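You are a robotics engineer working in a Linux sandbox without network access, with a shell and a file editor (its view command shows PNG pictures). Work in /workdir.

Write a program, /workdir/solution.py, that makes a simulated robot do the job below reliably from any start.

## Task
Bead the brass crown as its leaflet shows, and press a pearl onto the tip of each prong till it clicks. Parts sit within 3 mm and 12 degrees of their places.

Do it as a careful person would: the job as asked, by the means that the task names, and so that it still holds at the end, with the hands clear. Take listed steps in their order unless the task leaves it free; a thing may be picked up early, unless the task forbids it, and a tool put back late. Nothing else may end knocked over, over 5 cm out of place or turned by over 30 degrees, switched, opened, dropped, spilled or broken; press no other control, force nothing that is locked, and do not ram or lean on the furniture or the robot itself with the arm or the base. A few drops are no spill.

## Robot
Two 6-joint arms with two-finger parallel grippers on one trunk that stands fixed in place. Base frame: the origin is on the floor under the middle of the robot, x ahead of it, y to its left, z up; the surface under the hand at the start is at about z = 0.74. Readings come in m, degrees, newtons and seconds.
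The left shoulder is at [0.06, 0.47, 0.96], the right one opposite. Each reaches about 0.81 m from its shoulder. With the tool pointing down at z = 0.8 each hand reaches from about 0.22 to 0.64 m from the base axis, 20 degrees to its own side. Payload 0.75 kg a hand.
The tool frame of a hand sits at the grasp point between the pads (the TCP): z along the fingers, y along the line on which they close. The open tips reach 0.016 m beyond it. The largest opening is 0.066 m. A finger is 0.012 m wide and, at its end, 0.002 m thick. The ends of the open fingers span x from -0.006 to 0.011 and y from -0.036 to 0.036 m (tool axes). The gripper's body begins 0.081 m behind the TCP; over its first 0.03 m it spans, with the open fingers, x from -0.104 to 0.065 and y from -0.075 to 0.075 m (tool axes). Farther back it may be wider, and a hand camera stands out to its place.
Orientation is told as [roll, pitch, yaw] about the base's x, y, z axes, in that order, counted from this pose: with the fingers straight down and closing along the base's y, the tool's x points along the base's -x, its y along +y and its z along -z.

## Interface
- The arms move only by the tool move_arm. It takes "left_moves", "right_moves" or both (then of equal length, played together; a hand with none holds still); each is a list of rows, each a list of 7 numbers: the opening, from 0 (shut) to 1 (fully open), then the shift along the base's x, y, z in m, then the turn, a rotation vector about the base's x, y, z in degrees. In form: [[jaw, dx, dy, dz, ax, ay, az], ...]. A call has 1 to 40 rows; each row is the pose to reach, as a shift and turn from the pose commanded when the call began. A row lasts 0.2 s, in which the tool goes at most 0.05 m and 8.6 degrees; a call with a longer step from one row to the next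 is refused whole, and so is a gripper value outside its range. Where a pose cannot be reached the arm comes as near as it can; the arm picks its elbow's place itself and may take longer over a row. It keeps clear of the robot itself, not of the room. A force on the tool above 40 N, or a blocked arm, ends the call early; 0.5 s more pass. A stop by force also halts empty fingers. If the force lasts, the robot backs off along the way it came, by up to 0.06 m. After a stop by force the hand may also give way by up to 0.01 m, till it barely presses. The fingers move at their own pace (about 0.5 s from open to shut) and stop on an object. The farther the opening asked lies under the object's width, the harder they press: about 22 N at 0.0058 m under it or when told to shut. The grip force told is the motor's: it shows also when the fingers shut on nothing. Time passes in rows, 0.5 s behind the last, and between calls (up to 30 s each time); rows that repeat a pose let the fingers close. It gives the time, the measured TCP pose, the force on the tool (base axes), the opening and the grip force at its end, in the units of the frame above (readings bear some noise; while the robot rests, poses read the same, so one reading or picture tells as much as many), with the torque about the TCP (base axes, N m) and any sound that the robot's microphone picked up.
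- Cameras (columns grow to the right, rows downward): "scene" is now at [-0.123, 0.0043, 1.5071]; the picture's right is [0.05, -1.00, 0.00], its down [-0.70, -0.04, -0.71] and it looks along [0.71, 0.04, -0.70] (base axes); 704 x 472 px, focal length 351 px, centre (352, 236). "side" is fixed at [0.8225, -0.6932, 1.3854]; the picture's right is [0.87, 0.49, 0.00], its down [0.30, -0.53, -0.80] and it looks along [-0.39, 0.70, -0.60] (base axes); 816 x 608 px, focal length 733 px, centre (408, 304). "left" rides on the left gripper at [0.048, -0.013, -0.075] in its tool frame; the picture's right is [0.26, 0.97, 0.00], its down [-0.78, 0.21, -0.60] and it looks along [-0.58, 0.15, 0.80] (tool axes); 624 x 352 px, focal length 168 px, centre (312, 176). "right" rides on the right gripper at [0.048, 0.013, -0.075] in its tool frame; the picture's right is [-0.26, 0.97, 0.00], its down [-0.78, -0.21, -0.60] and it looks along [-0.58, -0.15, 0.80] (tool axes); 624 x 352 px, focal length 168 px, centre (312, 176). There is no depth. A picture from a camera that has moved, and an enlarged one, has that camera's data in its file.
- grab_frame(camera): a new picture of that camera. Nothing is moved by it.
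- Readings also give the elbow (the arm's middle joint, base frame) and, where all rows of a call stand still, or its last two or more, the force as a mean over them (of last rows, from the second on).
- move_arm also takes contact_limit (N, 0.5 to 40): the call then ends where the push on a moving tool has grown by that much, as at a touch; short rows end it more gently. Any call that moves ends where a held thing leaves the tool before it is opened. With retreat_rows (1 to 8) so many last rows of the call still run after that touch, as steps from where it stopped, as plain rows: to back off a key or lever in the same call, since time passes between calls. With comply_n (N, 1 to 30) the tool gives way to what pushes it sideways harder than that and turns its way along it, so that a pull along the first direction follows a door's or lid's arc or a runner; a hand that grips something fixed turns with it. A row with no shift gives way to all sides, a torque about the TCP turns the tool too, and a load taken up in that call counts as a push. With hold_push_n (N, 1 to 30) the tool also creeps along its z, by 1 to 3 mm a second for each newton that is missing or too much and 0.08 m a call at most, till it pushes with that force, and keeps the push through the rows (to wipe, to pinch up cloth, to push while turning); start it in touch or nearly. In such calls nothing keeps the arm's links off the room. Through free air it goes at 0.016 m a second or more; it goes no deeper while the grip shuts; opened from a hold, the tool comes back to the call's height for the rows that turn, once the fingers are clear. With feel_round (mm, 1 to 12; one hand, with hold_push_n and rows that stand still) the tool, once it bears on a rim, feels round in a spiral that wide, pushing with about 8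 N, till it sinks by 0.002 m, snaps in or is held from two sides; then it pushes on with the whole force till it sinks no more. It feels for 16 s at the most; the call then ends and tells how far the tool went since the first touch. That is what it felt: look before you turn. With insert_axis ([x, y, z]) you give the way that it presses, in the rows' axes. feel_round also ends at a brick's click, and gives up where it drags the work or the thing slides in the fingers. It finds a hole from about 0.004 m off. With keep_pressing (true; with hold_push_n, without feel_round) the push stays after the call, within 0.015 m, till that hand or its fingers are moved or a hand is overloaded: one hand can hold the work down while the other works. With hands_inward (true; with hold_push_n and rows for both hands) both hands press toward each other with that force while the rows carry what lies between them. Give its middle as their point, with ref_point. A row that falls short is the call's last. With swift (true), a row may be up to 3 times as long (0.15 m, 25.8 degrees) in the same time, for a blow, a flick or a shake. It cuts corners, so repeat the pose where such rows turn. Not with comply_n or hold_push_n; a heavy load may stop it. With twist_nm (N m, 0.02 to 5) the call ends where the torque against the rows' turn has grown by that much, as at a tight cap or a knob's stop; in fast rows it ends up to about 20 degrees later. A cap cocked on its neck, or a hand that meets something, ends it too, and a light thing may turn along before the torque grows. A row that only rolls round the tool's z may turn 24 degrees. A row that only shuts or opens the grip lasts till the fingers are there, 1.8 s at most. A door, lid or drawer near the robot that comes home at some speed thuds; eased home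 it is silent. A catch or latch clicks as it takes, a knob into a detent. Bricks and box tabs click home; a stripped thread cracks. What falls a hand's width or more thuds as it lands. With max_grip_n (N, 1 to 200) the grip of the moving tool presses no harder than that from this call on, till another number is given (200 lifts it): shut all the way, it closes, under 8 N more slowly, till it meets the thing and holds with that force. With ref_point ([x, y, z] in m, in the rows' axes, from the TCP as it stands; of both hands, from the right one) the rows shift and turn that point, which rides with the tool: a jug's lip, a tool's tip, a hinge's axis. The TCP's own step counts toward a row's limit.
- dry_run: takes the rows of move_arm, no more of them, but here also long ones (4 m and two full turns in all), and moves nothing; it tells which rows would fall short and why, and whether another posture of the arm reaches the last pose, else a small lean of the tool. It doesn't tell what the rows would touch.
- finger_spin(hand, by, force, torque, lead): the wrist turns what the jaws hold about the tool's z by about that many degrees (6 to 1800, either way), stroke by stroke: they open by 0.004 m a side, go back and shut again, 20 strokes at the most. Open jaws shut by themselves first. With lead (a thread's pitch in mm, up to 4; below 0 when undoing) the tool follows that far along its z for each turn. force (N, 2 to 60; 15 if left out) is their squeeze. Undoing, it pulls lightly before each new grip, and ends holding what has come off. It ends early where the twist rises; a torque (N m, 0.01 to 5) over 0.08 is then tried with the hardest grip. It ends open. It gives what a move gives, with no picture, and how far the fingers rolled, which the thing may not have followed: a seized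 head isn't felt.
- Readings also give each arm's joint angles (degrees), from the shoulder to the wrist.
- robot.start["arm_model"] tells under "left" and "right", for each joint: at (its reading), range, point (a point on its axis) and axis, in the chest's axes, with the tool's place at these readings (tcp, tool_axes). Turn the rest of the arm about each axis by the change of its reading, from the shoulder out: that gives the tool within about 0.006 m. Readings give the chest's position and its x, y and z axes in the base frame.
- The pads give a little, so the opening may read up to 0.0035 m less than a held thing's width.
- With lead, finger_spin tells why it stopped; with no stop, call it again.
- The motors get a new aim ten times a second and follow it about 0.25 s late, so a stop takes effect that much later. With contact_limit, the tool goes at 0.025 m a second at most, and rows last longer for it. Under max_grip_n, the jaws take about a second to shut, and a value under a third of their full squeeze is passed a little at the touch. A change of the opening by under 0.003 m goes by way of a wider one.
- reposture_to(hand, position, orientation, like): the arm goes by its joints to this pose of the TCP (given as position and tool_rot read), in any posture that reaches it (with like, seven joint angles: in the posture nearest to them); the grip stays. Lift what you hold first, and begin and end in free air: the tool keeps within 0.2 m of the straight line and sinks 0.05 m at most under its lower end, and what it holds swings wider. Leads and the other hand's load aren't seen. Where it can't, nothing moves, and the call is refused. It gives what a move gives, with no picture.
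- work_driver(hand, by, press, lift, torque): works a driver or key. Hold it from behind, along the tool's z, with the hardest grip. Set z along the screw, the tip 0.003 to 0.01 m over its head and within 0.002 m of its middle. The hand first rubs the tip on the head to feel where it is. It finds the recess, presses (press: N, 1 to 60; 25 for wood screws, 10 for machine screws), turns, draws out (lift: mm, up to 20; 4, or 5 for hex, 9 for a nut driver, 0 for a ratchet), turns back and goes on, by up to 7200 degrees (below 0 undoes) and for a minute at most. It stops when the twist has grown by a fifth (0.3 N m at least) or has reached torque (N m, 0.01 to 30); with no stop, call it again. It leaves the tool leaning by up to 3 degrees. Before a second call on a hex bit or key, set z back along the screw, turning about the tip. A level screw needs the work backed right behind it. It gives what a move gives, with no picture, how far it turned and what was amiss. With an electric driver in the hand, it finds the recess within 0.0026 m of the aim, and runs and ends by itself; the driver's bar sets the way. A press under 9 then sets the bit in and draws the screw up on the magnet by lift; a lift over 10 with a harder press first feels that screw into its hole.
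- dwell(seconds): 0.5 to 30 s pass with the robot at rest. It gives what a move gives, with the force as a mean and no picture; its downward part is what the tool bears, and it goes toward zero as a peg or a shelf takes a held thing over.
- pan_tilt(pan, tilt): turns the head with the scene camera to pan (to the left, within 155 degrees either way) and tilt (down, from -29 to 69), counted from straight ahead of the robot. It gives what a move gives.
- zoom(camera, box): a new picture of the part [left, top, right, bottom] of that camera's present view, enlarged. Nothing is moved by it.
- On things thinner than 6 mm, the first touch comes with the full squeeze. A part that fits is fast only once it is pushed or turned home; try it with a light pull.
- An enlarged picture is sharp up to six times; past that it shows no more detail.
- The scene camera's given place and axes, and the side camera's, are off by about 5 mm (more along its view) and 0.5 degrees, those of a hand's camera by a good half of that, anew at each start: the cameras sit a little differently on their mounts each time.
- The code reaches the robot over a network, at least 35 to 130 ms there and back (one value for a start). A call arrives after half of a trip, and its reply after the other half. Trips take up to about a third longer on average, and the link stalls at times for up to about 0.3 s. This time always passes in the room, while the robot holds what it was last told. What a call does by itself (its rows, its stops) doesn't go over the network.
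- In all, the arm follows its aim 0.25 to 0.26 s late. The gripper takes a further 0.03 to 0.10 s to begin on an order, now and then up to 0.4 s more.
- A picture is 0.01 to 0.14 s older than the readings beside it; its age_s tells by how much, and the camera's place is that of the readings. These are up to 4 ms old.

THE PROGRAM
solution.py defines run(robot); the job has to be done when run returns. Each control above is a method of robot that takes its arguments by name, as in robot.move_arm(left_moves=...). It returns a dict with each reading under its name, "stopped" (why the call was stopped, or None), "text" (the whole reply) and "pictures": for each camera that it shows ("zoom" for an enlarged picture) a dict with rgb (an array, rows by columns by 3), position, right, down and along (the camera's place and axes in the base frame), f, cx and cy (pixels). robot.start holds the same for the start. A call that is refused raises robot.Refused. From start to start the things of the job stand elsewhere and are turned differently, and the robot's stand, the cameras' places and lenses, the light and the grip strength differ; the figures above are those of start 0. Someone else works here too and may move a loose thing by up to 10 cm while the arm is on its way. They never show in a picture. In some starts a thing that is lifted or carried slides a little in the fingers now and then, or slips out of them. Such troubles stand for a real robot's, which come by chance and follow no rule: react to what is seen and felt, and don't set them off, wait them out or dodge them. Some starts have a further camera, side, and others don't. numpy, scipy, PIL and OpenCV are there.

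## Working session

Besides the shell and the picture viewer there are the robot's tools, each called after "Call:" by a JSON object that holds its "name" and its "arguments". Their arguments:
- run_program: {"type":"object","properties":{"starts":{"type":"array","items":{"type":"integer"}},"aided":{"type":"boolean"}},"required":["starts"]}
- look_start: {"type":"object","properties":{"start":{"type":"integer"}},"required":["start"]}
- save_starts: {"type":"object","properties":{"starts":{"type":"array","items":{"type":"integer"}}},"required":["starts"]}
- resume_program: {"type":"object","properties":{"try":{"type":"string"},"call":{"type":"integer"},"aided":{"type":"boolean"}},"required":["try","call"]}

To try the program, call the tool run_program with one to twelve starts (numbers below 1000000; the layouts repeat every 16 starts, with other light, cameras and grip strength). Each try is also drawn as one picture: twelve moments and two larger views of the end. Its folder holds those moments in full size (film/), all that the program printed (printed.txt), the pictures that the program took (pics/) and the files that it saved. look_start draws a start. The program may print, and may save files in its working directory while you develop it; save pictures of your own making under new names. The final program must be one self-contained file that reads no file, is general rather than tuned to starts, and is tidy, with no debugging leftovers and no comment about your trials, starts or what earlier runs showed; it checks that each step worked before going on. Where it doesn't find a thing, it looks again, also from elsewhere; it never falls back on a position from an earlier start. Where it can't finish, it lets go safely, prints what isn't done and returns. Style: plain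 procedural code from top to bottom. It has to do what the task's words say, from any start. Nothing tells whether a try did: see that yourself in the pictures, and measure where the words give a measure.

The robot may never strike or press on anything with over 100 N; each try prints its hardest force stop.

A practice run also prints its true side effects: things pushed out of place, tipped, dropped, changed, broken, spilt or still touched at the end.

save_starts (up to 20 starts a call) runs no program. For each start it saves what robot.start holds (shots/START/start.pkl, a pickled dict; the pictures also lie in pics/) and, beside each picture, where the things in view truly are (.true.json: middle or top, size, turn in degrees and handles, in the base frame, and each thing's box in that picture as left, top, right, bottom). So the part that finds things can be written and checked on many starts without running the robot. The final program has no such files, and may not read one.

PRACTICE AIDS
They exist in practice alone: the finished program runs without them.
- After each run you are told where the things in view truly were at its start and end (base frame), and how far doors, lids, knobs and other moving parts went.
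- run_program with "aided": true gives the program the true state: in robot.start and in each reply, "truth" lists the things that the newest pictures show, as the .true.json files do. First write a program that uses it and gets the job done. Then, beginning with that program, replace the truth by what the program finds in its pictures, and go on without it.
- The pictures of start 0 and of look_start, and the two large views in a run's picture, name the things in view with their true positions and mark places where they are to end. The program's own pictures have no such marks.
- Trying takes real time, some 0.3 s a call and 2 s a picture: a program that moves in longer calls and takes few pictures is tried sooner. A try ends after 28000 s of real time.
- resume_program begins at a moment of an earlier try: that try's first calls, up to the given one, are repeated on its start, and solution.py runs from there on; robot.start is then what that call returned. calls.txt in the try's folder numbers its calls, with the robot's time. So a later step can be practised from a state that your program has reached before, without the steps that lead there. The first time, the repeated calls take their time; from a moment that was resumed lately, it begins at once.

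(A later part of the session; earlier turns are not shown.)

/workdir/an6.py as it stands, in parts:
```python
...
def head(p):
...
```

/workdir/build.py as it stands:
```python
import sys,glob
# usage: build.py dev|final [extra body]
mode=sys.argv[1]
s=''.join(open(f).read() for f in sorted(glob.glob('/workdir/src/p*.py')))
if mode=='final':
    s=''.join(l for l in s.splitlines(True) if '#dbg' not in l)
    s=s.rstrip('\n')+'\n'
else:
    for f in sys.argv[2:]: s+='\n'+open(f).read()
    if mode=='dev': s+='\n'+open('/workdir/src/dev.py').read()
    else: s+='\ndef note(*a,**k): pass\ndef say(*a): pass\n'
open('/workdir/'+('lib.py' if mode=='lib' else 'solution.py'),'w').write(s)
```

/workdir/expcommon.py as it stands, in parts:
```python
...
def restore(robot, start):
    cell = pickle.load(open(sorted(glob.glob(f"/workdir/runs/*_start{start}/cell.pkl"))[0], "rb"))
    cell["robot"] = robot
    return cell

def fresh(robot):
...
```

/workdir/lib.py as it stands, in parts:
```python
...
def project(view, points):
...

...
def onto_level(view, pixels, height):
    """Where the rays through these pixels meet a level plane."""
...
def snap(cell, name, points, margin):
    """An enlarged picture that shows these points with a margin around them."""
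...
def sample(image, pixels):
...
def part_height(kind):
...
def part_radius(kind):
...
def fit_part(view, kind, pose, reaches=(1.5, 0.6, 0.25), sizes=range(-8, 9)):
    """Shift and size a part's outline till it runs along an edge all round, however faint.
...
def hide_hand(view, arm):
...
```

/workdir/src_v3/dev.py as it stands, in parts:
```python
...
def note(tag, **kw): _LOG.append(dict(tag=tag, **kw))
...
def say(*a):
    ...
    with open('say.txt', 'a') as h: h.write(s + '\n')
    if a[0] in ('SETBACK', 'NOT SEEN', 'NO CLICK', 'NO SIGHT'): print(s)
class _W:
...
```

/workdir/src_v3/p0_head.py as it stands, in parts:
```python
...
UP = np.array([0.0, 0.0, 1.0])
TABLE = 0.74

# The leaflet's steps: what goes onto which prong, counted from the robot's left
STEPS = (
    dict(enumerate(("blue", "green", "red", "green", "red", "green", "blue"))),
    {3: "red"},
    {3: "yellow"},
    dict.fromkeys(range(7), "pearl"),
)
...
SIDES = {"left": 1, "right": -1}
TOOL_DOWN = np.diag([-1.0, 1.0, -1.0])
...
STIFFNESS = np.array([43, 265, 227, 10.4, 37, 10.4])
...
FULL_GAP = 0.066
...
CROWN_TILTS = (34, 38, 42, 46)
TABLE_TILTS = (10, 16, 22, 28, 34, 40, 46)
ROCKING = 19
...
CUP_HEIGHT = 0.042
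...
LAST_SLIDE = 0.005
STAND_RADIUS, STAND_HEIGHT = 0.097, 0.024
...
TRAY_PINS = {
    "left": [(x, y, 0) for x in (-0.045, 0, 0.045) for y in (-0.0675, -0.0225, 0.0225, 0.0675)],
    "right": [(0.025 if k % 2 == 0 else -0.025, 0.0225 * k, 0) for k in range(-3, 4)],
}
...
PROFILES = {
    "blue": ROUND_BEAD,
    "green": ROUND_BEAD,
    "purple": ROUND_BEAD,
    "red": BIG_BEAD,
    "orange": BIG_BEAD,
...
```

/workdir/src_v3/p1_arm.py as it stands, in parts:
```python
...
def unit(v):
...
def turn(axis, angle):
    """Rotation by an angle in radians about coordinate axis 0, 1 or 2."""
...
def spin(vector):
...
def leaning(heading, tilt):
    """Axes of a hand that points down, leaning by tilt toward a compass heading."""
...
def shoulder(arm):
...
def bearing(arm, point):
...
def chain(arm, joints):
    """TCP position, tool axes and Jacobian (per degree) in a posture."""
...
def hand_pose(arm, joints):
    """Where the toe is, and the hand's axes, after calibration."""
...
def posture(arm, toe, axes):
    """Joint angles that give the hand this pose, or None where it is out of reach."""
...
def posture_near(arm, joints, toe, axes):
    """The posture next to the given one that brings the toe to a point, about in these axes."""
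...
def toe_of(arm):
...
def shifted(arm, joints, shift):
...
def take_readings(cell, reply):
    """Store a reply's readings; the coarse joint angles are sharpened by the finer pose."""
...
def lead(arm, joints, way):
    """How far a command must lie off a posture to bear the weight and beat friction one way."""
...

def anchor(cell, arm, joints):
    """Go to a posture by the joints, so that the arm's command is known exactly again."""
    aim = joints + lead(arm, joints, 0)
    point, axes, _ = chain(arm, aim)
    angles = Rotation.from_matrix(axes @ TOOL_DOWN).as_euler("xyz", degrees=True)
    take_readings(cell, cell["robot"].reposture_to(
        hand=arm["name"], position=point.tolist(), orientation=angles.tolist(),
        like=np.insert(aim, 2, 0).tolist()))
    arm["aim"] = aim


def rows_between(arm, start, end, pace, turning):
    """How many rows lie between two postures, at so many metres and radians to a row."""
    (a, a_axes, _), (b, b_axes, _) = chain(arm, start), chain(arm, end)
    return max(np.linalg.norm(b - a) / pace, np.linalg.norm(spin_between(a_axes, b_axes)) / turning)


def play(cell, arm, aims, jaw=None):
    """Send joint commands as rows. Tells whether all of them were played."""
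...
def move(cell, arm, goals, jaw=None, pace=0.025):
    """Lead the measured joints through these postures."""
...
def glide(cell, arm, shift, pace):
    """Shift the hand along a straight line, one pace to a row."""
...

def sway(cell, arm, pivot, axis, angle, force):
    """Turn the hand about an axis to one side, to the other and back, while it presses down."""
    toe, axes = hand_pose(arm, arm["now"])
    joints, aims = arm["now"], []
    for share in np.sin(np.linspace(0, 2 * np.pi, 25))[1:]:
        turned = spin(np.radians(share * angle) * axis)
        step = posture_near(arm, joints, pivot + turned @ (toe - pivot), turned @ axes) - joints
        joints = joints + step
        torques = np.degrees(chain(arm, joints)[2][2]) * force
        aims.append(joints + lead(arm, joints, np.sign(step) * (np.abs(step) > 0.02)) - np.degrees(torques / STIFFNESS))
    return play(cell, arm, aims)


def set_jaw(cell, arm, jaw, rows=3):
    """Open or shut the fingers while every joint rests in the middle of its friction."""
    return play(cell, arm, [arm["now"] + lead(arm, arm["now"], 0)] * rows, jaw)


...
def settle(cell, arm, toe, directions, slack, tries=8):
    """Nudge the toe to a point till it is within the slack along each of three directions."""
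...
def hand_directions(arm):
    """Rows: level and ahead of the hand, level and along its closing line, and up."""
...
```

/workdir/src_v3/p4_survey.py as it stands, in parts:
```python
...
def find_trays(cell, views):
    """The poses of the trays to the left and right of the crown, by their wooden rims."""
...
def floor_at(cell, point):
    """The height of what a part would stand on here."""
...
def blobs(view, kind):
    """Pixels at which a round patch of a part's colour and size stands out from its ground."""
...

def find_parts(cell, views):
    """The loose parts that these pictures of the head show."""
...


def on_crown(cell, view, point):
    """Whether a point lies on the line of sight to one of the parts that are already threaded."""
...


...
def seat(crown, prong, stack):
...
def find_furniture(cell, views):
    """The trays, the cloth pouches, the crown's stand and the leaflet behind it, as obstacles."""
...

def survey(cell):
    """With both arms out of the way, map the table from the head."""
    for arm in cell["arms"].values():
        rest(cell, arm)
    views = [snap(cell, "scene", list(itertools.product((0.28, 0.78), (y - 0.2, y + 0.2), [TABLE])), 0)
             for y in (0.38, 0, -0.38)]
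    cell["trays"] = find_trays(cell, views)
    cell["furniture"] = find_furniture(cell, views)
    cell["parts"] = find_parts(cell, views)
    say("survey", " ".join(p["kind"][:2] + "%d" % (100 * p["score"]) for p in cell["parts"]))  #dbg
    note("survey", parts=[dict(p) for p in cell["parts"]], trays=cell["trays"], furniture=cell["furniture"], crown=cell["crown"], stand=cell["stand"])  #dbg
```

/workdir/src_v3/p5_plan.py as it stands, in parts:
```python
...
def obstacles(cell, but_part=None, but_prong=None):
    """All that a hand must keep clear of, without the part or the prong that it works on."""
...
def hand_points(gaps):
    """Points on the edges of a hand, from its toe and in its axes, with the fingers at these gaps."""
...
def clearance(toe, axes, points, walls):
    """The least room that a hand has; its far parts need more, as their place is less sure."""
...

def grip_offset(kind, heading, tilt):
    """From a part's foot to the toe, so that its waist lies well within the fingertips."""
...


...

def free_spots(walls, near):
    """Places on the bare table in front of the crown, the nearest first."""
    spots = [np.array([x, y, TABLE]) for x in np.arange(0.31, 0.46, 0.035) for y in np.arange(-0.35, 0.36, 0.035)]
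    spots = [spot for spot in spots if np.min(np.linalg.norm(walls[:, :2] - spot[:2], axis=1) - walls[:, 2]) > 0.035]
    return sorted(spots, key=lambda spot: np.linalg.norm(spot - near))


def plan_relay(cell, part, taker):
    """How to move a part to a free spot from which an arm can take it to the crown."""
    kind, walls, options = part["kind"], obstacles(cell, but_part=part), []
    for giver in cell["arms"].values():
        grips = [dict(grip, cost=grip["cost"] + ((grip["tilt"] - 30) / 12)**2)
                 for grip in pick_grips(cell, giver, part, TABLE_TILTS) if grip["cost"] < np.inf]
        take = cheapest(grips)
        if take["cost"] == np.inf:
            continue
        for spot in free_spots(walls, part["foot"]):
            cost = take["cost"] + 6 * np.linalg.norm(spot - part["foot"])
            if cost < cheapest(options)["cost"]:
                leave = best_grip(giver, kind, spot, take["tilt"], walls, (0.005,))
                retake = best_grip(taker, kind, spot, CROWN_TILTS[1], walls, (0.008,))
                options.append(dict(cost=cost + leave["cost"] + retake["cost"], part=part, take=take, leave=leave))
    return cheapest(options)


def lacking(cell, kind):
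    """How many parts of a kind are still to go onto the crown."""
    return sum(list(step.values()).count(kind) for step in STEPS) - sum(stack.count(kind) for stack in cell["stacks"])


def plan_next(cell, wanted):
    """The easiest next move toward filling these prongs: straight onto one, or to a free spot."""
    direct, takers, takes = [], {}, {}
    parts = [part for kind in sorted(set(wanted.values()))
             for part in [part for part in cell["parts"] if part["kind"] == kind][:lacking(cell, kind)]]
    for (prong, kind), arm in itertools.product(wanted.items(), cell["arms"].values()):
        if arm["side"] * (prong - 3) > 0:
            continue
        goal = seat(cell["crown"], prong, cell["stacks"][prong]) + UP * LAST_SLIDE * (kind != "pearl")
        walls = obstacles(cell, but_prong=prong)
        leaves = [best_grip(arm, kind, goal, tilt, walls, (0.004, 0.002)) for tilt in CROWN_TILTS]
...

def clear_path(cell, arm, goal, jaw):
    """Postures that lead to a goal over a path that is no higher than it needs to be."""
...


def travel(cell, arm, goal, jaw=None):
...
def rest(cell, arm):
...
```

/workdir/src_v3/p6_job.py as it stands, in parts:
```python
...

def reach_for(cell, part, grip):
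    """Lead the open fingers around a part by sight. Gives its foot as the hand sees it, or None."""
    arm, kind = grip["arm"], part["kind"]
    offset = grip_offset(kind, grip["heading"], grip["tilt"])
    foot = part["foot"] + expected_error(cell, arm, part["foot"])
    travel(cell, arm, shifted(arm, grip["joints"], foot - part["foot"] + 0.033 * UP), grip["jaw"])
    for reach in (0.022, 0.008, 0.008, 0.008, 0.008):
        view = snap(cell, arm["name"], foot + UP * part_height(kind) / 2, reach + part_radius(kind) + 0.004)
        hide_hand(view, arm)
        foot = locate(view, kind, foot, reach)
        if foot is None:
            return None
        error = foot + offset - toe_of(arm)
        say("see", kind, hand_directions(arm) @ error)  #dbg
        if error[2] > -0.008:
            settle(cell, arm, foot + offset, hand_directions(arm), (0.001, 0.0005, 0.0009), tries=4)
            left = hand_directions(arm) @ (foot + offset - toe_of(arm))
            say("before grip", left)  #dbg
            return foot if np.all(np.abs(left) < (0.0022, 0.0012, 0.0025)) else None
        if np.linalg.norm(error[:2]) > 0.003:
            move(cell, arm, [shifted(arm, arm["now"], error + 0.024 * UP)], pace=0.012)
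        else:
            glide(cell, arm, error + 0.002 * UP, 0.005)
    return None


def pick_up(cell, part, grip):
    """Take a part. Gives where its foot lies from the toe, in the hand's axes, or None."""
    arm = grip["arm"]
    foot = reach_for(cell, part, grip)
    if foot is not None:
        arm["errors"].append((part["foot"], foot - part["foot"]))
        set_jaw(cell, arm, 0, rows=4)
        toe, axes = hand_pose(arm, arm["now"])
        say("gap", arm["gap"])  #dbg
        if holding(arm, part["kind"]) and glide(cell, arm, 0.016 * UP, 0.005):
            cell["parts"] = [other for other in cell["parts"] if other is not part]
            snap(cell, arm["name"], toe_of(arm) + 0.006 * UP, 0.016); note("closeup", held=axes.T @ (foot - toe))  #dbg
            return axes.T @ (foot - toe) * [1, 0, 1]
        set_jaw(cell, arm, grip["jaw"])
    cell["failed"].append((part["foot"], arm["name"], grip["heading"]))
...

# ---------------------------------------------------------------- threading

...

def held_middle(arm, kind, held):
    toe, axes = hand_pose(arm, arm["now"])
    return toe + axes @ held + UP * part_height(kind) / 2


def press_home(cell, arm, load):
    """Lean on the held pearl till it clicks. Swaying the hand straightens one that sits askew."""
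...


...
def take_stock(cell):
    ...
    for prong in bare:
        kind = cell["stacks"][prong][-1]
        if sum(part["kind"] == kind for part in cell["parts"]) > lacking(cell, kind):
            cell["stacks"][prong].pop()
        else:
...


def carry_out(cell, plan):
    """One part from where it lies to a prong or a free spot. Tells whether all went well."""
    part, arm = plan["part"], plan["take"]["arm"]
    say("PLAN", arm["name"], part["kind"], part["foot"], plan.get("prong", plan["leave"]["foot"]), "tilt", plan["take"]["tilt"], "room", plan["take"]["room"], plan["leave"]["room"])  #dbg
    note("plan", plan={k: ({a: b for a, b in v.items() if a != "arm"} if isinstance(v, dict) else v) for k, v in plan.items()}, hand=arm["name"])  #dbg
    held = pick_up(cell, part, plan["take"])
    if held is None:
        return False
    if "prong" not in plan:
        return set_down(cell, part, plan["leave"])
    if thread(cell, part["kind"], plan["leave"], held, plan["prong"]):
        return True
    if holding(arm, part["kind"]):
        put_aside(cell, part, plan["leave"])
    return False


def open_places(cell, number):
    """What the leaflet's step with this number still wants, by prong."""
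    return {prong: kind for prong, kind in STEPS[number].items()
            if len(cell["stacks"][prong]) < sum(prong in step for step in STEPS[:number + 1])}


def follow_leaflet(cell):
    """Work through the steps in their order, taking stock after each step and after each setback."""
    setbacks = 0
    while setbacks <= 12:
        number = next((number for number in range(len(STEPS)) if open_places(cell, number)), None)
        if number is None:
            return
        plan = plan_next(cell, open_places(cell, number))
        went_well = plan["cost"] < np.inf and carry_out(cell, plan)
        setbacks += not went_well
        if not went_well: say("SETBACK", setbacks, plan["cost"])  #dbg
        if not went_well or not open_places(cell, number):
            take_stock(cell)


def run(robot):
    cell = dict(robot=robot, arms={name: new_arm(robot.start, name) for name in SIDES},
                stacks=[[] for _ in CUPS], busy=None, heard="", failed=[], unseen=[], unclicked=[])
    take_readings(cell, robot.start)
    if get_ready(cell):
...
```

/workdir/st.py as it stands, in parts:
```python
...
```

```bash
cd /workdir && python3 - <<'E'
import re
def sub(f,a,b):
    s=open(f).read(); assert s.count(a)==1,(f,a,s.count(a)); open(f,'w').write(s.replace(a,b))
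def between(f,a,b,new):
    s=open(f).read(); i=s.index(a); j=s.index(b,i) if b else len(s); open(f,'w').write(s[:i]+new+s[j:])

# ---- arm
between('src/p1_arm.py','def anchor(','def rows_between','''def anchor(cell, arm, joints):
    """Go to a posture by the joints, so that the arm's command is known exactly again."""
    aim = joints + lead(arm, joints, 0)
    point, axes, _ = chain(arm, aim)
    angles = Rotation.from_matrix(axes @ TOOL_DOWN).as_euler("xyz", degrees=True)
    try:
        take_readings(cell, cell["robot"].reposture_to(
            hand=arm["name"], position=point.tolist(), orientation=angles.tolist(),
            like=np.insert(aim, 2, 0).tolist()))
        arm["aim"] = aim
    except cell["robot"].Refused:
        say("REFUSED")  #dbg
        arm["aim"] = arm["now"] + lead(arm, arm["now"], 0)


''')
between('src/p1_arm.py','def sway(','def set_jaw','''def sway(cell, arm, pivot, axis, angle, force):
    """Turn the hand about an axis to one side, to the other and back, while it presses down."""
    toe, axes = hand_pose(arm, arm["now"])
    joints, aims = arm["now"], []
    for share in np.sin(np.linspace(0, 2 * np.pi, 25))[1:]:
        turned = spin(np.radians(share * angle) * axis)
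        pose = pivot + turned @ (toe - pivot), turned @ axes
        if posture(arm, *pose) is not None:
            step = posture_near(arm, joints, *pose) - joints
            joints = joints + step
            push = np.degrees(np.degrees(chain(arm, joints)[2][2]) * force / STIFFNESS)
            aims.append(joints + lead(arm, joints, np.sign(step) * (np.abs(step) > 0.02)) - push)
    return play(cell, arm, aims)


''')

# ---- survey
between('src/p4_survey.py','def find_parts(','def on_crown','''def candidates(cell, view, kind):
    """Every patch of a picture that may be a loose part of a kind, scored by how like one it is."""
    found, half = [], UP * part_height(kind) / 2
    for pixel in blobs(view, kind):
        guess = onto_level(view, pixel, TABLE + 0.003 + half[2])
        if not (0.22 < guess[0] < cell["stand"][0] + 0.165 and abs(guess[1]) < 0.6):
            continue
        level = floor_at(cell, guess) + half[2]
        pose, share = fit_part(view, kind, (np.eye(3), onto_level(view, pixel, level) - half), (3, 3, 1))
        pixel = project(view, pose[1] + half)
        middle = onto_level(view, pixel, level)
        size = np.linalg.norm(middle - view["eye"]) / np.linalg.norm(pose[1] + half - view["eye"])
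        inner = pixel + np.array([[[0, 0], [3, 3], [-3, 3], [3, -3], [-3, -3], [0, 5], [5, 0], [-5, 0]]])
        score = share * np.median(sample(view["maps"]["white" if kind == "pearl" else kind], inner)) - abs(np.log(size))
        score -= 0.1 * (level > TABLE + STAND_HEIGHT)
        score -= 0.15 * sum(np.linalg.norm(place - middle + half) < 0.008 for place in cell["empty"])
        if not on_crown(cell, view, middle):
            found.append(dict(kind=kind, foot=middle - half, score=score))
    return found


def shows_clearly(part):
    """Glints look like pearls and brass like the yellow bead, so these two need a higher score."""
    return part["score"] > (0.47 if part["kind"] in ("pearl", "yellow") else 0.35)


def lacking(cell, kind):
    """How many parts of a kind are still to go onto the crown."""
    return sum(list(step.values()).count(kind) for step in STEPS) - sum(stack.count(kind) for stack in cell["stacks"])


def surplus(cell, parts, kind):
    return sum(part["kind"] == kind for part in parts) - lacking(cell, kind)


def credible(cell, found):
    """Of the candidates, best first: all clear ones, and faint ones only to make up the number."""
    parts = []
    for part in sorted(found, key=lambda part: -part["score"]):
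        needed = part["score"] > 0.25 and surplus(cell, parts, part["kind"]) < 0
        if (shows_clearly(part) or needed) and all(np.linalg.norm(part["foot"] - other["foot"]) > 0.012 for other in parts):
            parts.append(part)
    return parts


''')
between('src/p4_survey.py','def survey(',None,'''def survey(cell):
    """With both arms out of the way, map the table from the head."""
    for arm in cell["arms"].values():
        rest(cell, arm)
    views = [snap(cell, "scene", list(itertools.product((0.28, 0.78), (y - 0.2, y + 0.2), [TABLE])), 0)
             for y in (0.38, 0, -0.38)]
    cell["trays"] = find_trays(cell, views)
    cell["homes"] = {**cell["trays"], **cell["homes"]}
    cell["furniture"] = find_furniture(cell, views)
    cell["parts"] = credible(cell, [part for view in views for kind in PROFILES for part in candidates(cell, view, kind)])
    say("survey", " ".join(p["kind"][:2] + "%d" % (100 * p["score"]) for p in cell["parts"]))  #dbg
    note("survey", parts=[dict(p) for p in cell["parts"]], trays=cell["trays"], furniture=cell["furniture"], crown=cell["crown"], stand=cell["stand"])  #dbg


def search_by_hand(cell):
    """While parts are missing from the map, look over the table with the hands' cameras."""
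    for arm, (x, y) in itertools.product(cell["arms"].values(), ((0.63, 0.12), (0.63, 0.38), (0.42, 0.38), (0.42, 0.12))):
        clear = list(filter(shows_clearly, cell["parts"]))
        missing = [kind for kind in PROFILES if surplus(cell, clear, kind) < 0]
        place = np.array([x, y * arm["side"], TABLE])
        toe = place - 0.19 * unit((place - shoulder(arm)) * [1, 1, 0]) + 0.15 * UP
        joints = posture(arm, toe, leaning(bearing(arm, place), -10))
        if missing and joints is not None and travel(cell, arm, joints, 1):
            view = snap(cell, arm["name"], place, 0.14)
            hide_hand(view, arm)
            found = [part for kind in missing for part in candidates(cell, view, kind)
                     if all(np.linalg.norm(part["foot"] - other["foot"]) > 0.025 for other in clear)]
            say("search", arm["name"], place, *[(p["kind"], p["foot"].round(3), round(float(p["score"]), 2)) for p in found if p["score"] > 0.3])  #dbg
            cell["parts"] = credible(cell, cell["parts"] + found)

''')

# ---- planning
between('src/p5_plan.py','def grip_offset(','def free_spots','''def make_grip(arm, kind, foot, heading, tilt, spare, walls, rocking=0):
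    """A grip with a part's waist well within the fingertips. It costs more the less room the hand has."""
    ahead, axes = turn(2, np.radians(heading))[:, 0], leaning(heading, tilt)
    half, width = UP * part_height(kind) / 2, 2 * part_radius(kind)
    height = 0.0027 if rocking else 0.0007
    offset = height * UP - (half[2] - height) * np.tan(np.radians(45 - tilt)) * ahead
    rolls = [spin(np.radians(angle) * ahead) for angle in {-rocking, 0, rocking}]
    poses = [(foot + half + roll @ (offset - half), roll @ axes) for roll in rolls]
    beyond = 0.012 * unit((foot - shoulder(arm)) * [1, 1, 0])
    if any(posture(arm, toe + beyond + UP * lift, turned) is None for toe, turned in poses for lift in (0, 0.05)):
        return NO_WAY
    sight = np.linspace(axes.T @ (0.005 * UP - offset), arm["eye"] - arm["toe"], 20)[2:10]
    points = np.vstack([hand_points((width, width + spare, width + 2 * spare)), sight])
    room = min(clearance(toe, turned, points, above_floor(walls, foot)) for toe, turned in poses)
    return dict(cost=0.5 * max(0, 4.5 - 1000 * room)**2, arm=arm, heading=heading, tilt=tilt, foot=foot, offset=offset,
                room=room,  #dbg
                joints=posture(arm, foot + offset, axes), jaw=(width + 2 * spare) / FULL_GAP)


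def above_floor(walls, foot):
    """For a part on the table, a tray or the stand, only what rises above that is in the way."""
    return walls[walls[:, 3] > foot[2] + 0.002] if foot[2] < TABLE + CUP_HEIGHT - 0.01 else walls


def dearer(option, extra):
    return dict(option, cost=option["cost"] + extra)


def cheapest(options):
    return min(options, key=lambda option: option["cost"], default=NO_WAY)


def best_grip(arm, kind, foot, tilt, walls, spares, failed=(), square=None):
    """The heading and the opening at which a leaning hand has the most room around a part.

    A hand that is to rock the part keeps near the heading given as square.
    """
    best = NO_WAY
    for offset, spare in itertools.product(sorted(range(-80, 81, 8), key=abs), spares):
        heading = (bearing(arm, foot) if square is None else square) + offset
        cost = (offset / 28)**2 + 350 * (spares[0] - spare)
        cost += sum(12 * np.exp(-((heading - other) / 15)**2) for other in failed)
        if cost < best["cost"]:
            grip = make_grip(arm, kind, foot, heading, tilt, spare, walls, 0 if square is None else ROCKING)
            best = cheapest([best, dearer(grip, cost)])
    return best


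def pick_grips(cell, arm, part, tilts, square=None):
    """A part's best grip at each tilt, away from the headings that have failed on it."""
    walls = obstacles(cell, but_part=part)
    failed = [heading for place, name, heading in cell["failed"]
              if name == arm["name"] and np.linalg.norm(place - part["foot"]) < 0.008]
    return [best_grip(arm, part["kind"], part["foot"], tilt, walls, (0.008, 0.005, 0.003), failed, square)
            for tilt in tilts]


def room_at(walls, spot):
    return np.min(np.linalg.norm(walls[:, :2] - spot[:2], axis=1) - walls[:, 2])


''')
between('src/p5_plan.py','def free_spots','def clear_path','''def free_spots(walls, near):
    """Places on the bare table in front of the crown, the nearest first."""
    spots = [np.array([x, y, TABLE]) for x in np.arange(0.31, 0.46, 0.035) for y in np.arange(-0.35, 0.36, 0.035)]
    return sorted((spot for spot in spots if room_at(walls, spot) > 0.035), key=lambda spot: np.linalg.norm(spot - near))


def plan_relay(cell, part, taker):
    """How to move a part to a free spot from which an arm can take it to the crown."""
    kind, walls, options = part["kind"], obstacles(cell, but_part=part), []
    for giver in cell["arms"].values():
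        take = cheapest(dearer(grip, ((tilt - 30) / 12)**2)
                        for grip, tilt in zip(pick_grips(cell, giver, part, TABLE_TILTS), TABLE_TILTS))
        for spot in free_spots(walls, part["foot"]):
            cost = take["cost"] + 6 * np.linalg.norm(spot - part["foot"])
            if cost < cheapest(options)["cost"]:
                leave = best_grip(giver, kind, spot, take["tilt"], walls, (0.005,))
                retake = best_grip(taker, kind, spot, CROWN_TILTS[1], walls, (0.008,))
                options.append(dict(cost=cost + leave["cost"] + retake["cost"], part=part, take=take, leave=leave))
    return cheapest(options)


def pin_under(cell, part):
    """The tray on whose pin a part may be caught and the way to that pin, or None."""
    for name, (axes, middle) in cell["trays"].items():
        for way in (middle + np.array(TRAY_PINS[name]) @ axes.T - part["foot"]) * [1, 1, 0]:
            if np.linalg.norm(way) < part_radius(part["kind"]) + 0.0015:
                return name, way
    return None


def plan_loosening(cell, part):
    """How to move a part off a pin: only a short way, as the tray follows one that is caught."""
    kind, foot, walls = part["kind"], part["foot"], obstacles(cell, but_part=part)
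    tray, way = pin_under(cell, part)
    dragged = cell["trays"][tray][1] - cell["homes"][tray][1]
    tries = sum(other == kind and np.linalg.norm(place - foot) < 0.035 for other, place in cell["loosened"])
    if tries >= 5 or np.linalg.norm(dragged) > 0.03:
        return NO_WAY
    rock = tries > 0 or 0.003 < np.linalg.norm(way) < part_radius(kind) - 0.0015
    takes = []
    for arm in cell["arms"].values():
        straight = bearing(arm, foot)
        square = straight + (np.degrees(np.arctan2(way[1], way[0])) - straight) % 180 - 90
        grips = pick_grips(cell, arm, part, TABLE_TILTS, square if rock else None)
        takes += [dearer(grip, ((tilt - (0 if rock else 30)) / 12)**2) for grip, tilt in zip(grips, TABLE_TILTS)]
    take = cheapest(takes)
    if take["cost"] == np.inf:
        return NO_WAY
    leaves = []
    for length, angle in itertools.product((0.012, 0.016, 0.02), np.radians(np.arange(0, 360, 20))):
        shift = length * turn(2, angle)[:, 0]
        if room_at(above_floor(walls, foot), foot + shift) > part_radius(kind) + 0.004:
            leave = make_grip(take["arm"], kind, foot + shift, take["heading"], take["tilt"], 0.005, walls)
            leaves.append(dearer(leave, 100 * np.linalg.norm(dragged + shift)))
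    leave = cheapest(leaves)
    return dict(cost=take["cost"] + leave["cost"], part=part, take=take, leave=leave, rock=rock)


def plan_next(cell, wanted):
    """The easiest next move toward filling these prongs: onto one, to a free spot or off a pin."""
    direct, takers, takes = [], {}, {}
    parts = [part for kind in sorted(set(wanted.values()))
             for part in [part for part in cell["parts"] if part["kind"] == kind][:lacking(cell, kind)]]
    pinned = [part for part in parts if pin_under(cell, part)]
    parts = [part for part in parts if not pin_under(cell, part)]
    for (prong, kind), arm in itertools.product(wanted.items(), cell["arms"].values()):
        if arm["side"] * (prong - 3) > 0:
            continue
        goal = seat(cell["crown"], prong, cell["stacks"][prong]) + UP * LAST_SLIDE * (kind != "pearl")
        walls = obstacles(cell, but_prong=prong)
        leaves = [best_grip(arm, kind, goal, tilt, walls, (0.004, 0.002)) for tilt in CROWN_TILTS]
        if cheapest(leaves)["cost"] < takers.get(prong, (np.inf,))[0]:
            takers[prong] = cheapest(leaves)["cost"], arm
        for index, part in enumerate(parts):
            if part["kind"] != kind or cheapest(leaves)["cost"] == np.inf:
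                continue
            if (index, arm["name"]) not in takes:
                takes[index, arm["name"]] = pick_grips(cell, arm, part, CROWN_TILTS)
            for take, leave, tilt in zip(takes[index, arm["name"]], leaves, CROWN_TILTS):
                cost = take["cost"] + leave["cost"] + ((tilt - 38) / 6)**2
                order = 2 * (arm is not cell["busy"]) - 4 * arm["side"] * part["foot"][1] - 0.5 * (prong == 3)
                direct.append(dict(cost=cost + order, effort=cost, part=part, take=take, leave=leave, prong=prong))
    easy = cheapest(option for option in direct if option["effort"] < 7)
    if easy["cost"] < np.inf:
        return easy
    options = [dict(option, cost=option["effort"]) for option in direct]
    for part in parts:
        needy = [takers[prong] for prong in takers if wanted[prong] == part["kind"]]
        if needy and part.get("relayed", 0) < 2:
            effort, taker = min(needy, key=lambda need: need[0])
            options.append(dearer(plan_relay(cell, part, taker), effort + 4))
    return cheapest(options + [dearer(plan_loosening(cell, part), 30) for part in pinned])


''')
sub('src/p0_head.py','TABLE = 0.74\n','TABLE = 0.74\nNO_WAY = {"cost": np.inf}\n')

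# ---- job
between('src/p6_job.py','def reach_for','# ---------------------------------------------------------------- threading','''def reach_for(cell, part, grip):
    """Lead the open fingers around a part by sight. Gives its foot as the hand sees it, or None."""
    arm, kind = grip["arm"], part["kind"]
    foot = part["foot"] + expected_error(cell, arm, part["foot"])
    travel(cell, arm, shifted(arm, grip["joints"], foot - part["foot"] + 0.033 * UP), grip["jaw"])
    for reach in (0.022, 0.008, 0.008, 0.008, 0.008, 0.008):
        view = snap(cell, arm["name"], foot + UP * part_height(kind) / 2, reach + part_radius(kind) + 0.004)
        hide_hand(view, arm)
        foot = locate(view, kind, foot, reach)
        if foot is None:
            cell["empty"].append(part["foot"])
            return None
        goal, directions = foot + grip["offset"], hand_directions(arm)
        error = goal - toe_of(arm)
        say("see", kind, directions @ error)  #dbg
        if error[2] > -0.008:
            settle(cell, arm, goal, directions, (0.001, 0.0005, 0.0009), tries=4)
            say("before grip", directions @ (goal - toe_of(arm)))  #dbg
            if np.all(np.abs(directions @ (goal - toe_of(arm))) < (0.0022, 0.0012, 0.0022)):
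                return foot
        elif np.linalg.norm(error[:2]) > 0.003:
            move(cell, arm, [shifted(arm, arm["now"], error + 0.024 * UP)], pace=0.012)
        else:
            glide(cell, arm, error + 0.002 * UP, 0.005)
    return None


def take_hold(cell, part, grip):
    """Shut the fingers on a part. Gives where its foot lies from the toe, in the hand's axes, or None."""
    arm = grip["arm"]
    foot = reach_for(cell, part, grip)
    if foot is not None:
        arm["errors"].append((part["foot"], foot - part["foot"]))
        set_jaw(cell, arm, 0, rows=4)
        say("gap", arm["gap"])  #dbg
        if holding(arm, part["kind"]):
            toe, axes = hand_pose(arm, arm["now"])
            cell["parts"] = [other for other in cell["parts"] if other is not part]
            return axes.T @ (foot - toe) * [1, 0, 1]
        set_jaw(cell, arm, grip["jaw"])
    cell["failed"].append((part["foot"], arm["name"], grip["heading"]))
    return None


def held_middle(arm, kind, held):
    toe, axes = hand_pose(arm, arm["now"])
    return toe + axes @ held + UP * part_height(kind) / 2


def let_go(cell, arm, jaw):
    """Open the fingers a little and draw them back the way they point."""
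    set_jaw(cell, arm, jaw, rows=4)
    move(cell, arm, [shifted(arm, arm["now"], 0.01 * UP - 0.02 * hand_pose(arm, arm["now"])[1][:, 2])], pace=0.008)


def lower_to_rest(cell, arm, kind):
    """Lower the held part till the ground stops it, and ease off. Tells whether it is still held."""
    for _ in range(8):
        height = toe_of(arm)[2]
        if not holding(arm, kind):
            return False
        glide(cell, arm, -0.006 * UP, 0.002)
        say("lowered", toe_of(arm)[2] - height)  #dbg
        if height - toe_of(arm)[2] < 0.002:
            break
    set_jaw(cell, arm, 0, rows=2)
    return True


def set_down(cell, part, grip):
    """Carry the held part to a place on the table and leave it there."""
    arm = grip["arm"]
    travel(cell, arm, shifted(arm, grip["joints"], expected_error(cell, arm, grip["foot"]) + 0.012 * UP))
    if not lower_to_rest(cell, arm, part["kind"]):
        return False
    let_go(cell, arm, grip["jaw"])
    cell["parts"].insert(0, dict(part, foot=grip["foot"], relayed=part.get("relayed", 0) + 1))
    return True


def put_aside(cell, plan):
    """Set the held part down on a free spot that the hand reaches at its tilt, or where it came from."""
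    walls, part, take = obstacles(cell), plan["part"], plan["take"]
    grips = [best_grip(take["arm"], part["kind"], spot, take["tilt"], walls, (0.005,))
             for spot in free_spots(walls, plan["leave"]["foot"])[:20]]
    set_down(cell, part, cheapest(grips + [dearer(take, 100)]))


def loosen(cell, plan, held):
    """Lift the held part off a pin and put it beside it. Rocking works one free that is caught."""
    arm, kind = plan["take"]["arm"], plan["part"]["kind"]
    cell["loosened"].append((kind, plan["take"]["foot"]))
    for _ in range(3 * plan["rock"]):
        if holding(arm, kind):
            sway(cell, arm, held_middle(arm, kind, held), hand_directions(arm)[0], ROCKING, 2)
            snap(cell, arm["name"], toe_of(arm) + 0.006 * UP, 0.03); say("rocked", arm["gap"], toe_of(arm))  #dbg
    if holding(arm, kind):
        glide(cell, arm, 0.012 * UP, 0.003)
        snap(cell, arm["name"], toe_of(arm) + 0.006 * UP, 0.05); say("lifted", arm["gap"], toe_of(arm))  #dbg
        glide(cell, arm, plan["leave"]["foot"] - plan["take"]["foot"], 0.004)
        lower_to_rest(cell, arm, kind)
    let_go(cell, arm, plan["leave"]["jaw"])


''')
between('src/p6_job.py','''def held_middle(arm, kind, held):
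    toe, axes = hand_pose(arm, arm["now"])
    return toe + axes @ held + UP * part_height(kind) / 2


def press_home''','def press_home','')
sub('src/p6_job.py','''        if sum(part["kind"] == kind for part in cell["parts"]) > lacking(cell, kind):
            cell["stacks"][prong].pop()''','''        if surplus(cell, cell["parts"], cell["stacks"][prong][-1]) > 0:
            cell["stacks"][prong].pop()''')
sub('src/p6_job.py','''        kind = cell["stacks"][prong][-1]
        if surplus''','''        if surplus''')
between('src/p6_job.py','def carry_out','def open_places','''def carry_out(cell, plan):
    """Make one planned move. Tells whether the part is surely where it was to go."""
    part, arm = plan["part"], plan["take"]["arm"]
    say("PLAN", arm["name"], part["kind"], part["foot"], plan.get("prong", plan["leave"]["foot"]), "tilt", plan["take"]["tilt"], "room", plan["take"]["room"], plan["leave"]["room"], "rock %s %.0f" % (plan["rock"], plan["take"]["heading"]) if "rock" in plan else "")  #dbg
    note("plan", plan={k: ({a: b for a, b in v.items() if a != "arm"} if isinstance(v, dict) else v) for k, v in plan.items()}, hand=arm["name"])  #dbg
    held = take_hold(cell, part, plan["take"])
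    if held is None:
        return False
    if "rock" in plan:
        loosen(cell, plan, held)
        return False
    if not glide(cell, arm, 0.016 * UP, 0.005):
        lower_to_rest(cell, arm, part["kind"])
        let_go(cell, arm, plan["take"]["jaw"])
        return False
    if "prong" not in plan:
        return set_down(cell, part, plan["leave"])
    if thread(cell, part["kind"], plan["leave"], held, plan["prong"]):
        return True
    if holding(arm, part["kind"]):
        put_aside(cell, plan)
    return False


''')
between('src/p6_job.py','def follow_leaflet','def run','''def follow_leaflet(cell):
    """Work through the steps in their order, taking stock after each step and after each doubtful move."""
    doubts = idle = 0
    while doubts <= 16 and idle <= 2:
        number = next((number for number in range(len(STEPS)) if open_places(cell, number)), None)
        if number is None:
            return
        plan = plan_next(cell, open_places(cell, number))
        idle = idle + 1 if plan["cost"] == np.inf else 0
        sure = not idle and carry_out(cell, plan)
        if not sure: say("SETBACK", doubts + 1, plan["cost"], "loosening" * ("rock" in plan))  #dbg
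        if not sure or not open_places(cell, number):
            take_stock(cell)
        if not sure:
            doubts += 1
            search_by_hand(cell)


''')
sub('src/p6_job.py','''busy=None, heard="", failed=[], unseen=[], unclicked=[])''','''busy=None, heard="", homes={},
                failed=[], empty=[], loosened=[], unseen=[], unclicked=[])''')
sub('expcommon.py','''failed=[], unseen''','''homes={}, empty=[], loosened=[], failed=[], unseen''')
sub('expcommon.py','''    cell["robot"] = robot
''','''    cell["robot"] = robot
    for k, v in dict(homes=cell["trays"], empty=[], loosened=[], unseen=[], unclicked=[]).items(): cell.setdefault(k, v)
''')
sub('src/dev.py',"('SETBACK', 'NOT SEEN', 'NO CLICK', 'NO SIGHT')","('SETBACK', 'NOT SEEN', 'NO CLICK', 'NO SIGHT', 'REFUSED')")
E
python3 build.py lib && cat > t35.py <<'E'
from tools import *
import time
for r in ['017_start0','017_start5','017_start10','034_start26','016_start18','016_start22','016_start23','014_start14','016_start31']:
    L=load(r,False);e=[e for e in L if e['tag']=='survey'][0]
    cell=dict(e,failed=[],arms={n:mkarm(n) for n in SIDES},busy=None,stacks=[[] for _ in range(7)],homes=e['trays'],loosened=[])
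    for p in cell['parts']:
        if p['kind'] not in('orange','purple') and pin_under(cell,p):
            t=time.time();P=plan_loosening(cell,p);w=pin_under(cell,p)[1]
            if P['cost']==np.inf: print(r,p['kind'],'NONE');continue
            print(r,p['kind'],(1000*w[:2]).round(1),'cost %.1f'%P['cost'],P['rock'],P['take']['arm']['name'],'tilt',P['take']['tilt'],'head %.0f'%P['take']['heading'],'room %.1f %.1f'%(1000*P['take']['room'],1000*P['leave']['room']),(1000*(P['leave']['foot']-p['foot']))[:2].round(),'%.1fs'%(time.time()-t))
E
python3 t35.py
```

```text
017_start0 red [-1.6 -4.5] cost 5.2 True left tilt 16 head -43 room 3.0 5.2 [-15.   5.] 2.2s
017_start5 red [1.9 4. ] cost 4.9 True left tilt 10 head -26 room 2.7 6.9 [16.  0.] 2.1s
017_start10 red [-6.1 -4.9] cost 10.1 True left tilt 22 head 13 room 3.7 4.9 [ 6. 10.] 2.8s
034_start26 red [-9.1 -5.1] cost 2.5 False left tilt 28 head -4 room 3.7 3.8 [  3. -16.] 0.7s
016_start18 green [-8.6 -0.8] cost 2.1 False left tilt 28 head -16 room 4.9 4.9 [-3. 20.] 0.3s
016_start22 red [-2.4 10. ] cost 1.8 False left tilt 28 head -43 room 3.9 5.9 [12.  0.] 0.4s
016_start23 red [-9.1  2.5] cost 8.8 False left tilt 28 head -24 room 3.7 1.2 [ 3. 20.] 0.3s
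014_start14 red [7.9 3.2] cost 3.2 False left tilt 28 head -9 room 4.3 5.3 [  3. -20.] 0.4s
016_start31 green [-0.6 -0.1] cost 2.8 False left tilt 28 head 19 room 4.6 3.8 [11.  4.] 0.6s
016_start31 green [-5.3 -6.9] cost 4.1 False left tilt 28 head 20 room 3.3 4.3 [ 2. 12.] 0.9s
```

```bash
cd /workdir && cat > ed.py <<'E'
def sub(f,a,b):
    f='/workdir/src/'+f if f.startswith('p') else f
    s=open(f).read(); assert s.count(a)==1,(f,a,s.count(a)); open(f,'w').write(s.replace(a,b))
def between(f,a,b,new):
    f='/workdir/src/'+f if f.startswith('p') else f
    s=open(f).read(); i=s.index(a); j=s.index(b,i) if b else len(s); open(f,'w').write(s[:i]+new+s[j:])
E
python3 - <<'E'
from ed import *
between('p5_plan.py','    rolls = [spin(','    return dict(cost=0.5','''    rolls = [spin(np.radians(angle) * ahead) for angle in (-rocking, rocking) if rocking]
    rocked = [(foot + half + roll @ (offset - half), roll @ axes) for roll in rolls]
    beyond = 0.012 * unit((foot - shoulder(arm)) * [1, 1, 0])
    if any(posture(arm, toe + beyond, turned) is None
           for toe, turned in [(foot + offset, axes), (foot + offset + 0.05 * UP, axes)] + rocked):
        return NO_WAY
    sight = np.linspace(axes.T @ (0.005 * UP - offset), arm["eye"] - arm["toe"], 20)[2:10]
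    points, walls = np.vstack([hand_points((width, width + spare, width + 2 * spare)), sight]), above_floor(walls, foot)
    room = min([clearance(foot + offset, axes, points, walls)]
               + [clearance(toe, turned, hand_points([width]), walls) for toe, turned in rocked])
''')
sub('p5_plan.py','cost = (offset / 28)**2 + 350','cost = (offset / (28 if square is None else 12))**2 + 350')
sub('p0_head.py','TABLE_TILTS = (10, 16','TABLE_TILTS = (4, 10, 16')
E
python3 build.py lib && python3 t35.py | head -4
```

```text
017_start0 red [-1.6 -4.5] cost 4.4 True left tilt 10 head -27 room 2.5 4.2 [-9.  8.] 1.0s
017_start5 red [1.9 4. ] cost 3.6 True left tilt 10 head -26 room 2.9 6.9 [16.  0.] 0.8s
017_start10 red [-6.1 -4.9] cost 14.4 True left tilt 16 head -35 room 0.2 5.4 [-8. 14.] 1.2s
034_start26 red [-9.1 -5.1] cost 2.5 False left tilt 28 head -4 room 3.7 3.8 [  3. -16.] 0.7s
```

```bash
cd /workdir && cat > expL.py <<'E'
def run(robot):
    cell = fresh(robot) if START is None else restore(robot, START)
    for attempt in range(7):
        pinned = [p for p in cell["parts"] if p["kind"] in KINDS and pin_under(cell, p)]
        if not pinned: break
        say("PIN", pin_under(cell, pinned[0])[1], "dragged", cell["trays"]["left"][1] - cell["homes"]["left"][1])
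        plan = plan_loosening(cell, pinned[0])
        if plan["cost"] == np.inf: break
        carry_out(cell, plan)
        take_stock(cell)
    say("END", len(pinned), "dragged", cell["trays"]["left"][1] - cell["homes"]["left"][1])
    print(attempt, len(pinned), [(t["centre"], t["tilt"]) for t in robot.truth if t["name"].split()[0] in KINDS])
E
echo "START=None;KINDS=('red','green')" > st.py; python3 build.py dev expcommon.py st.py expL.py
```

```text
(no output)
```

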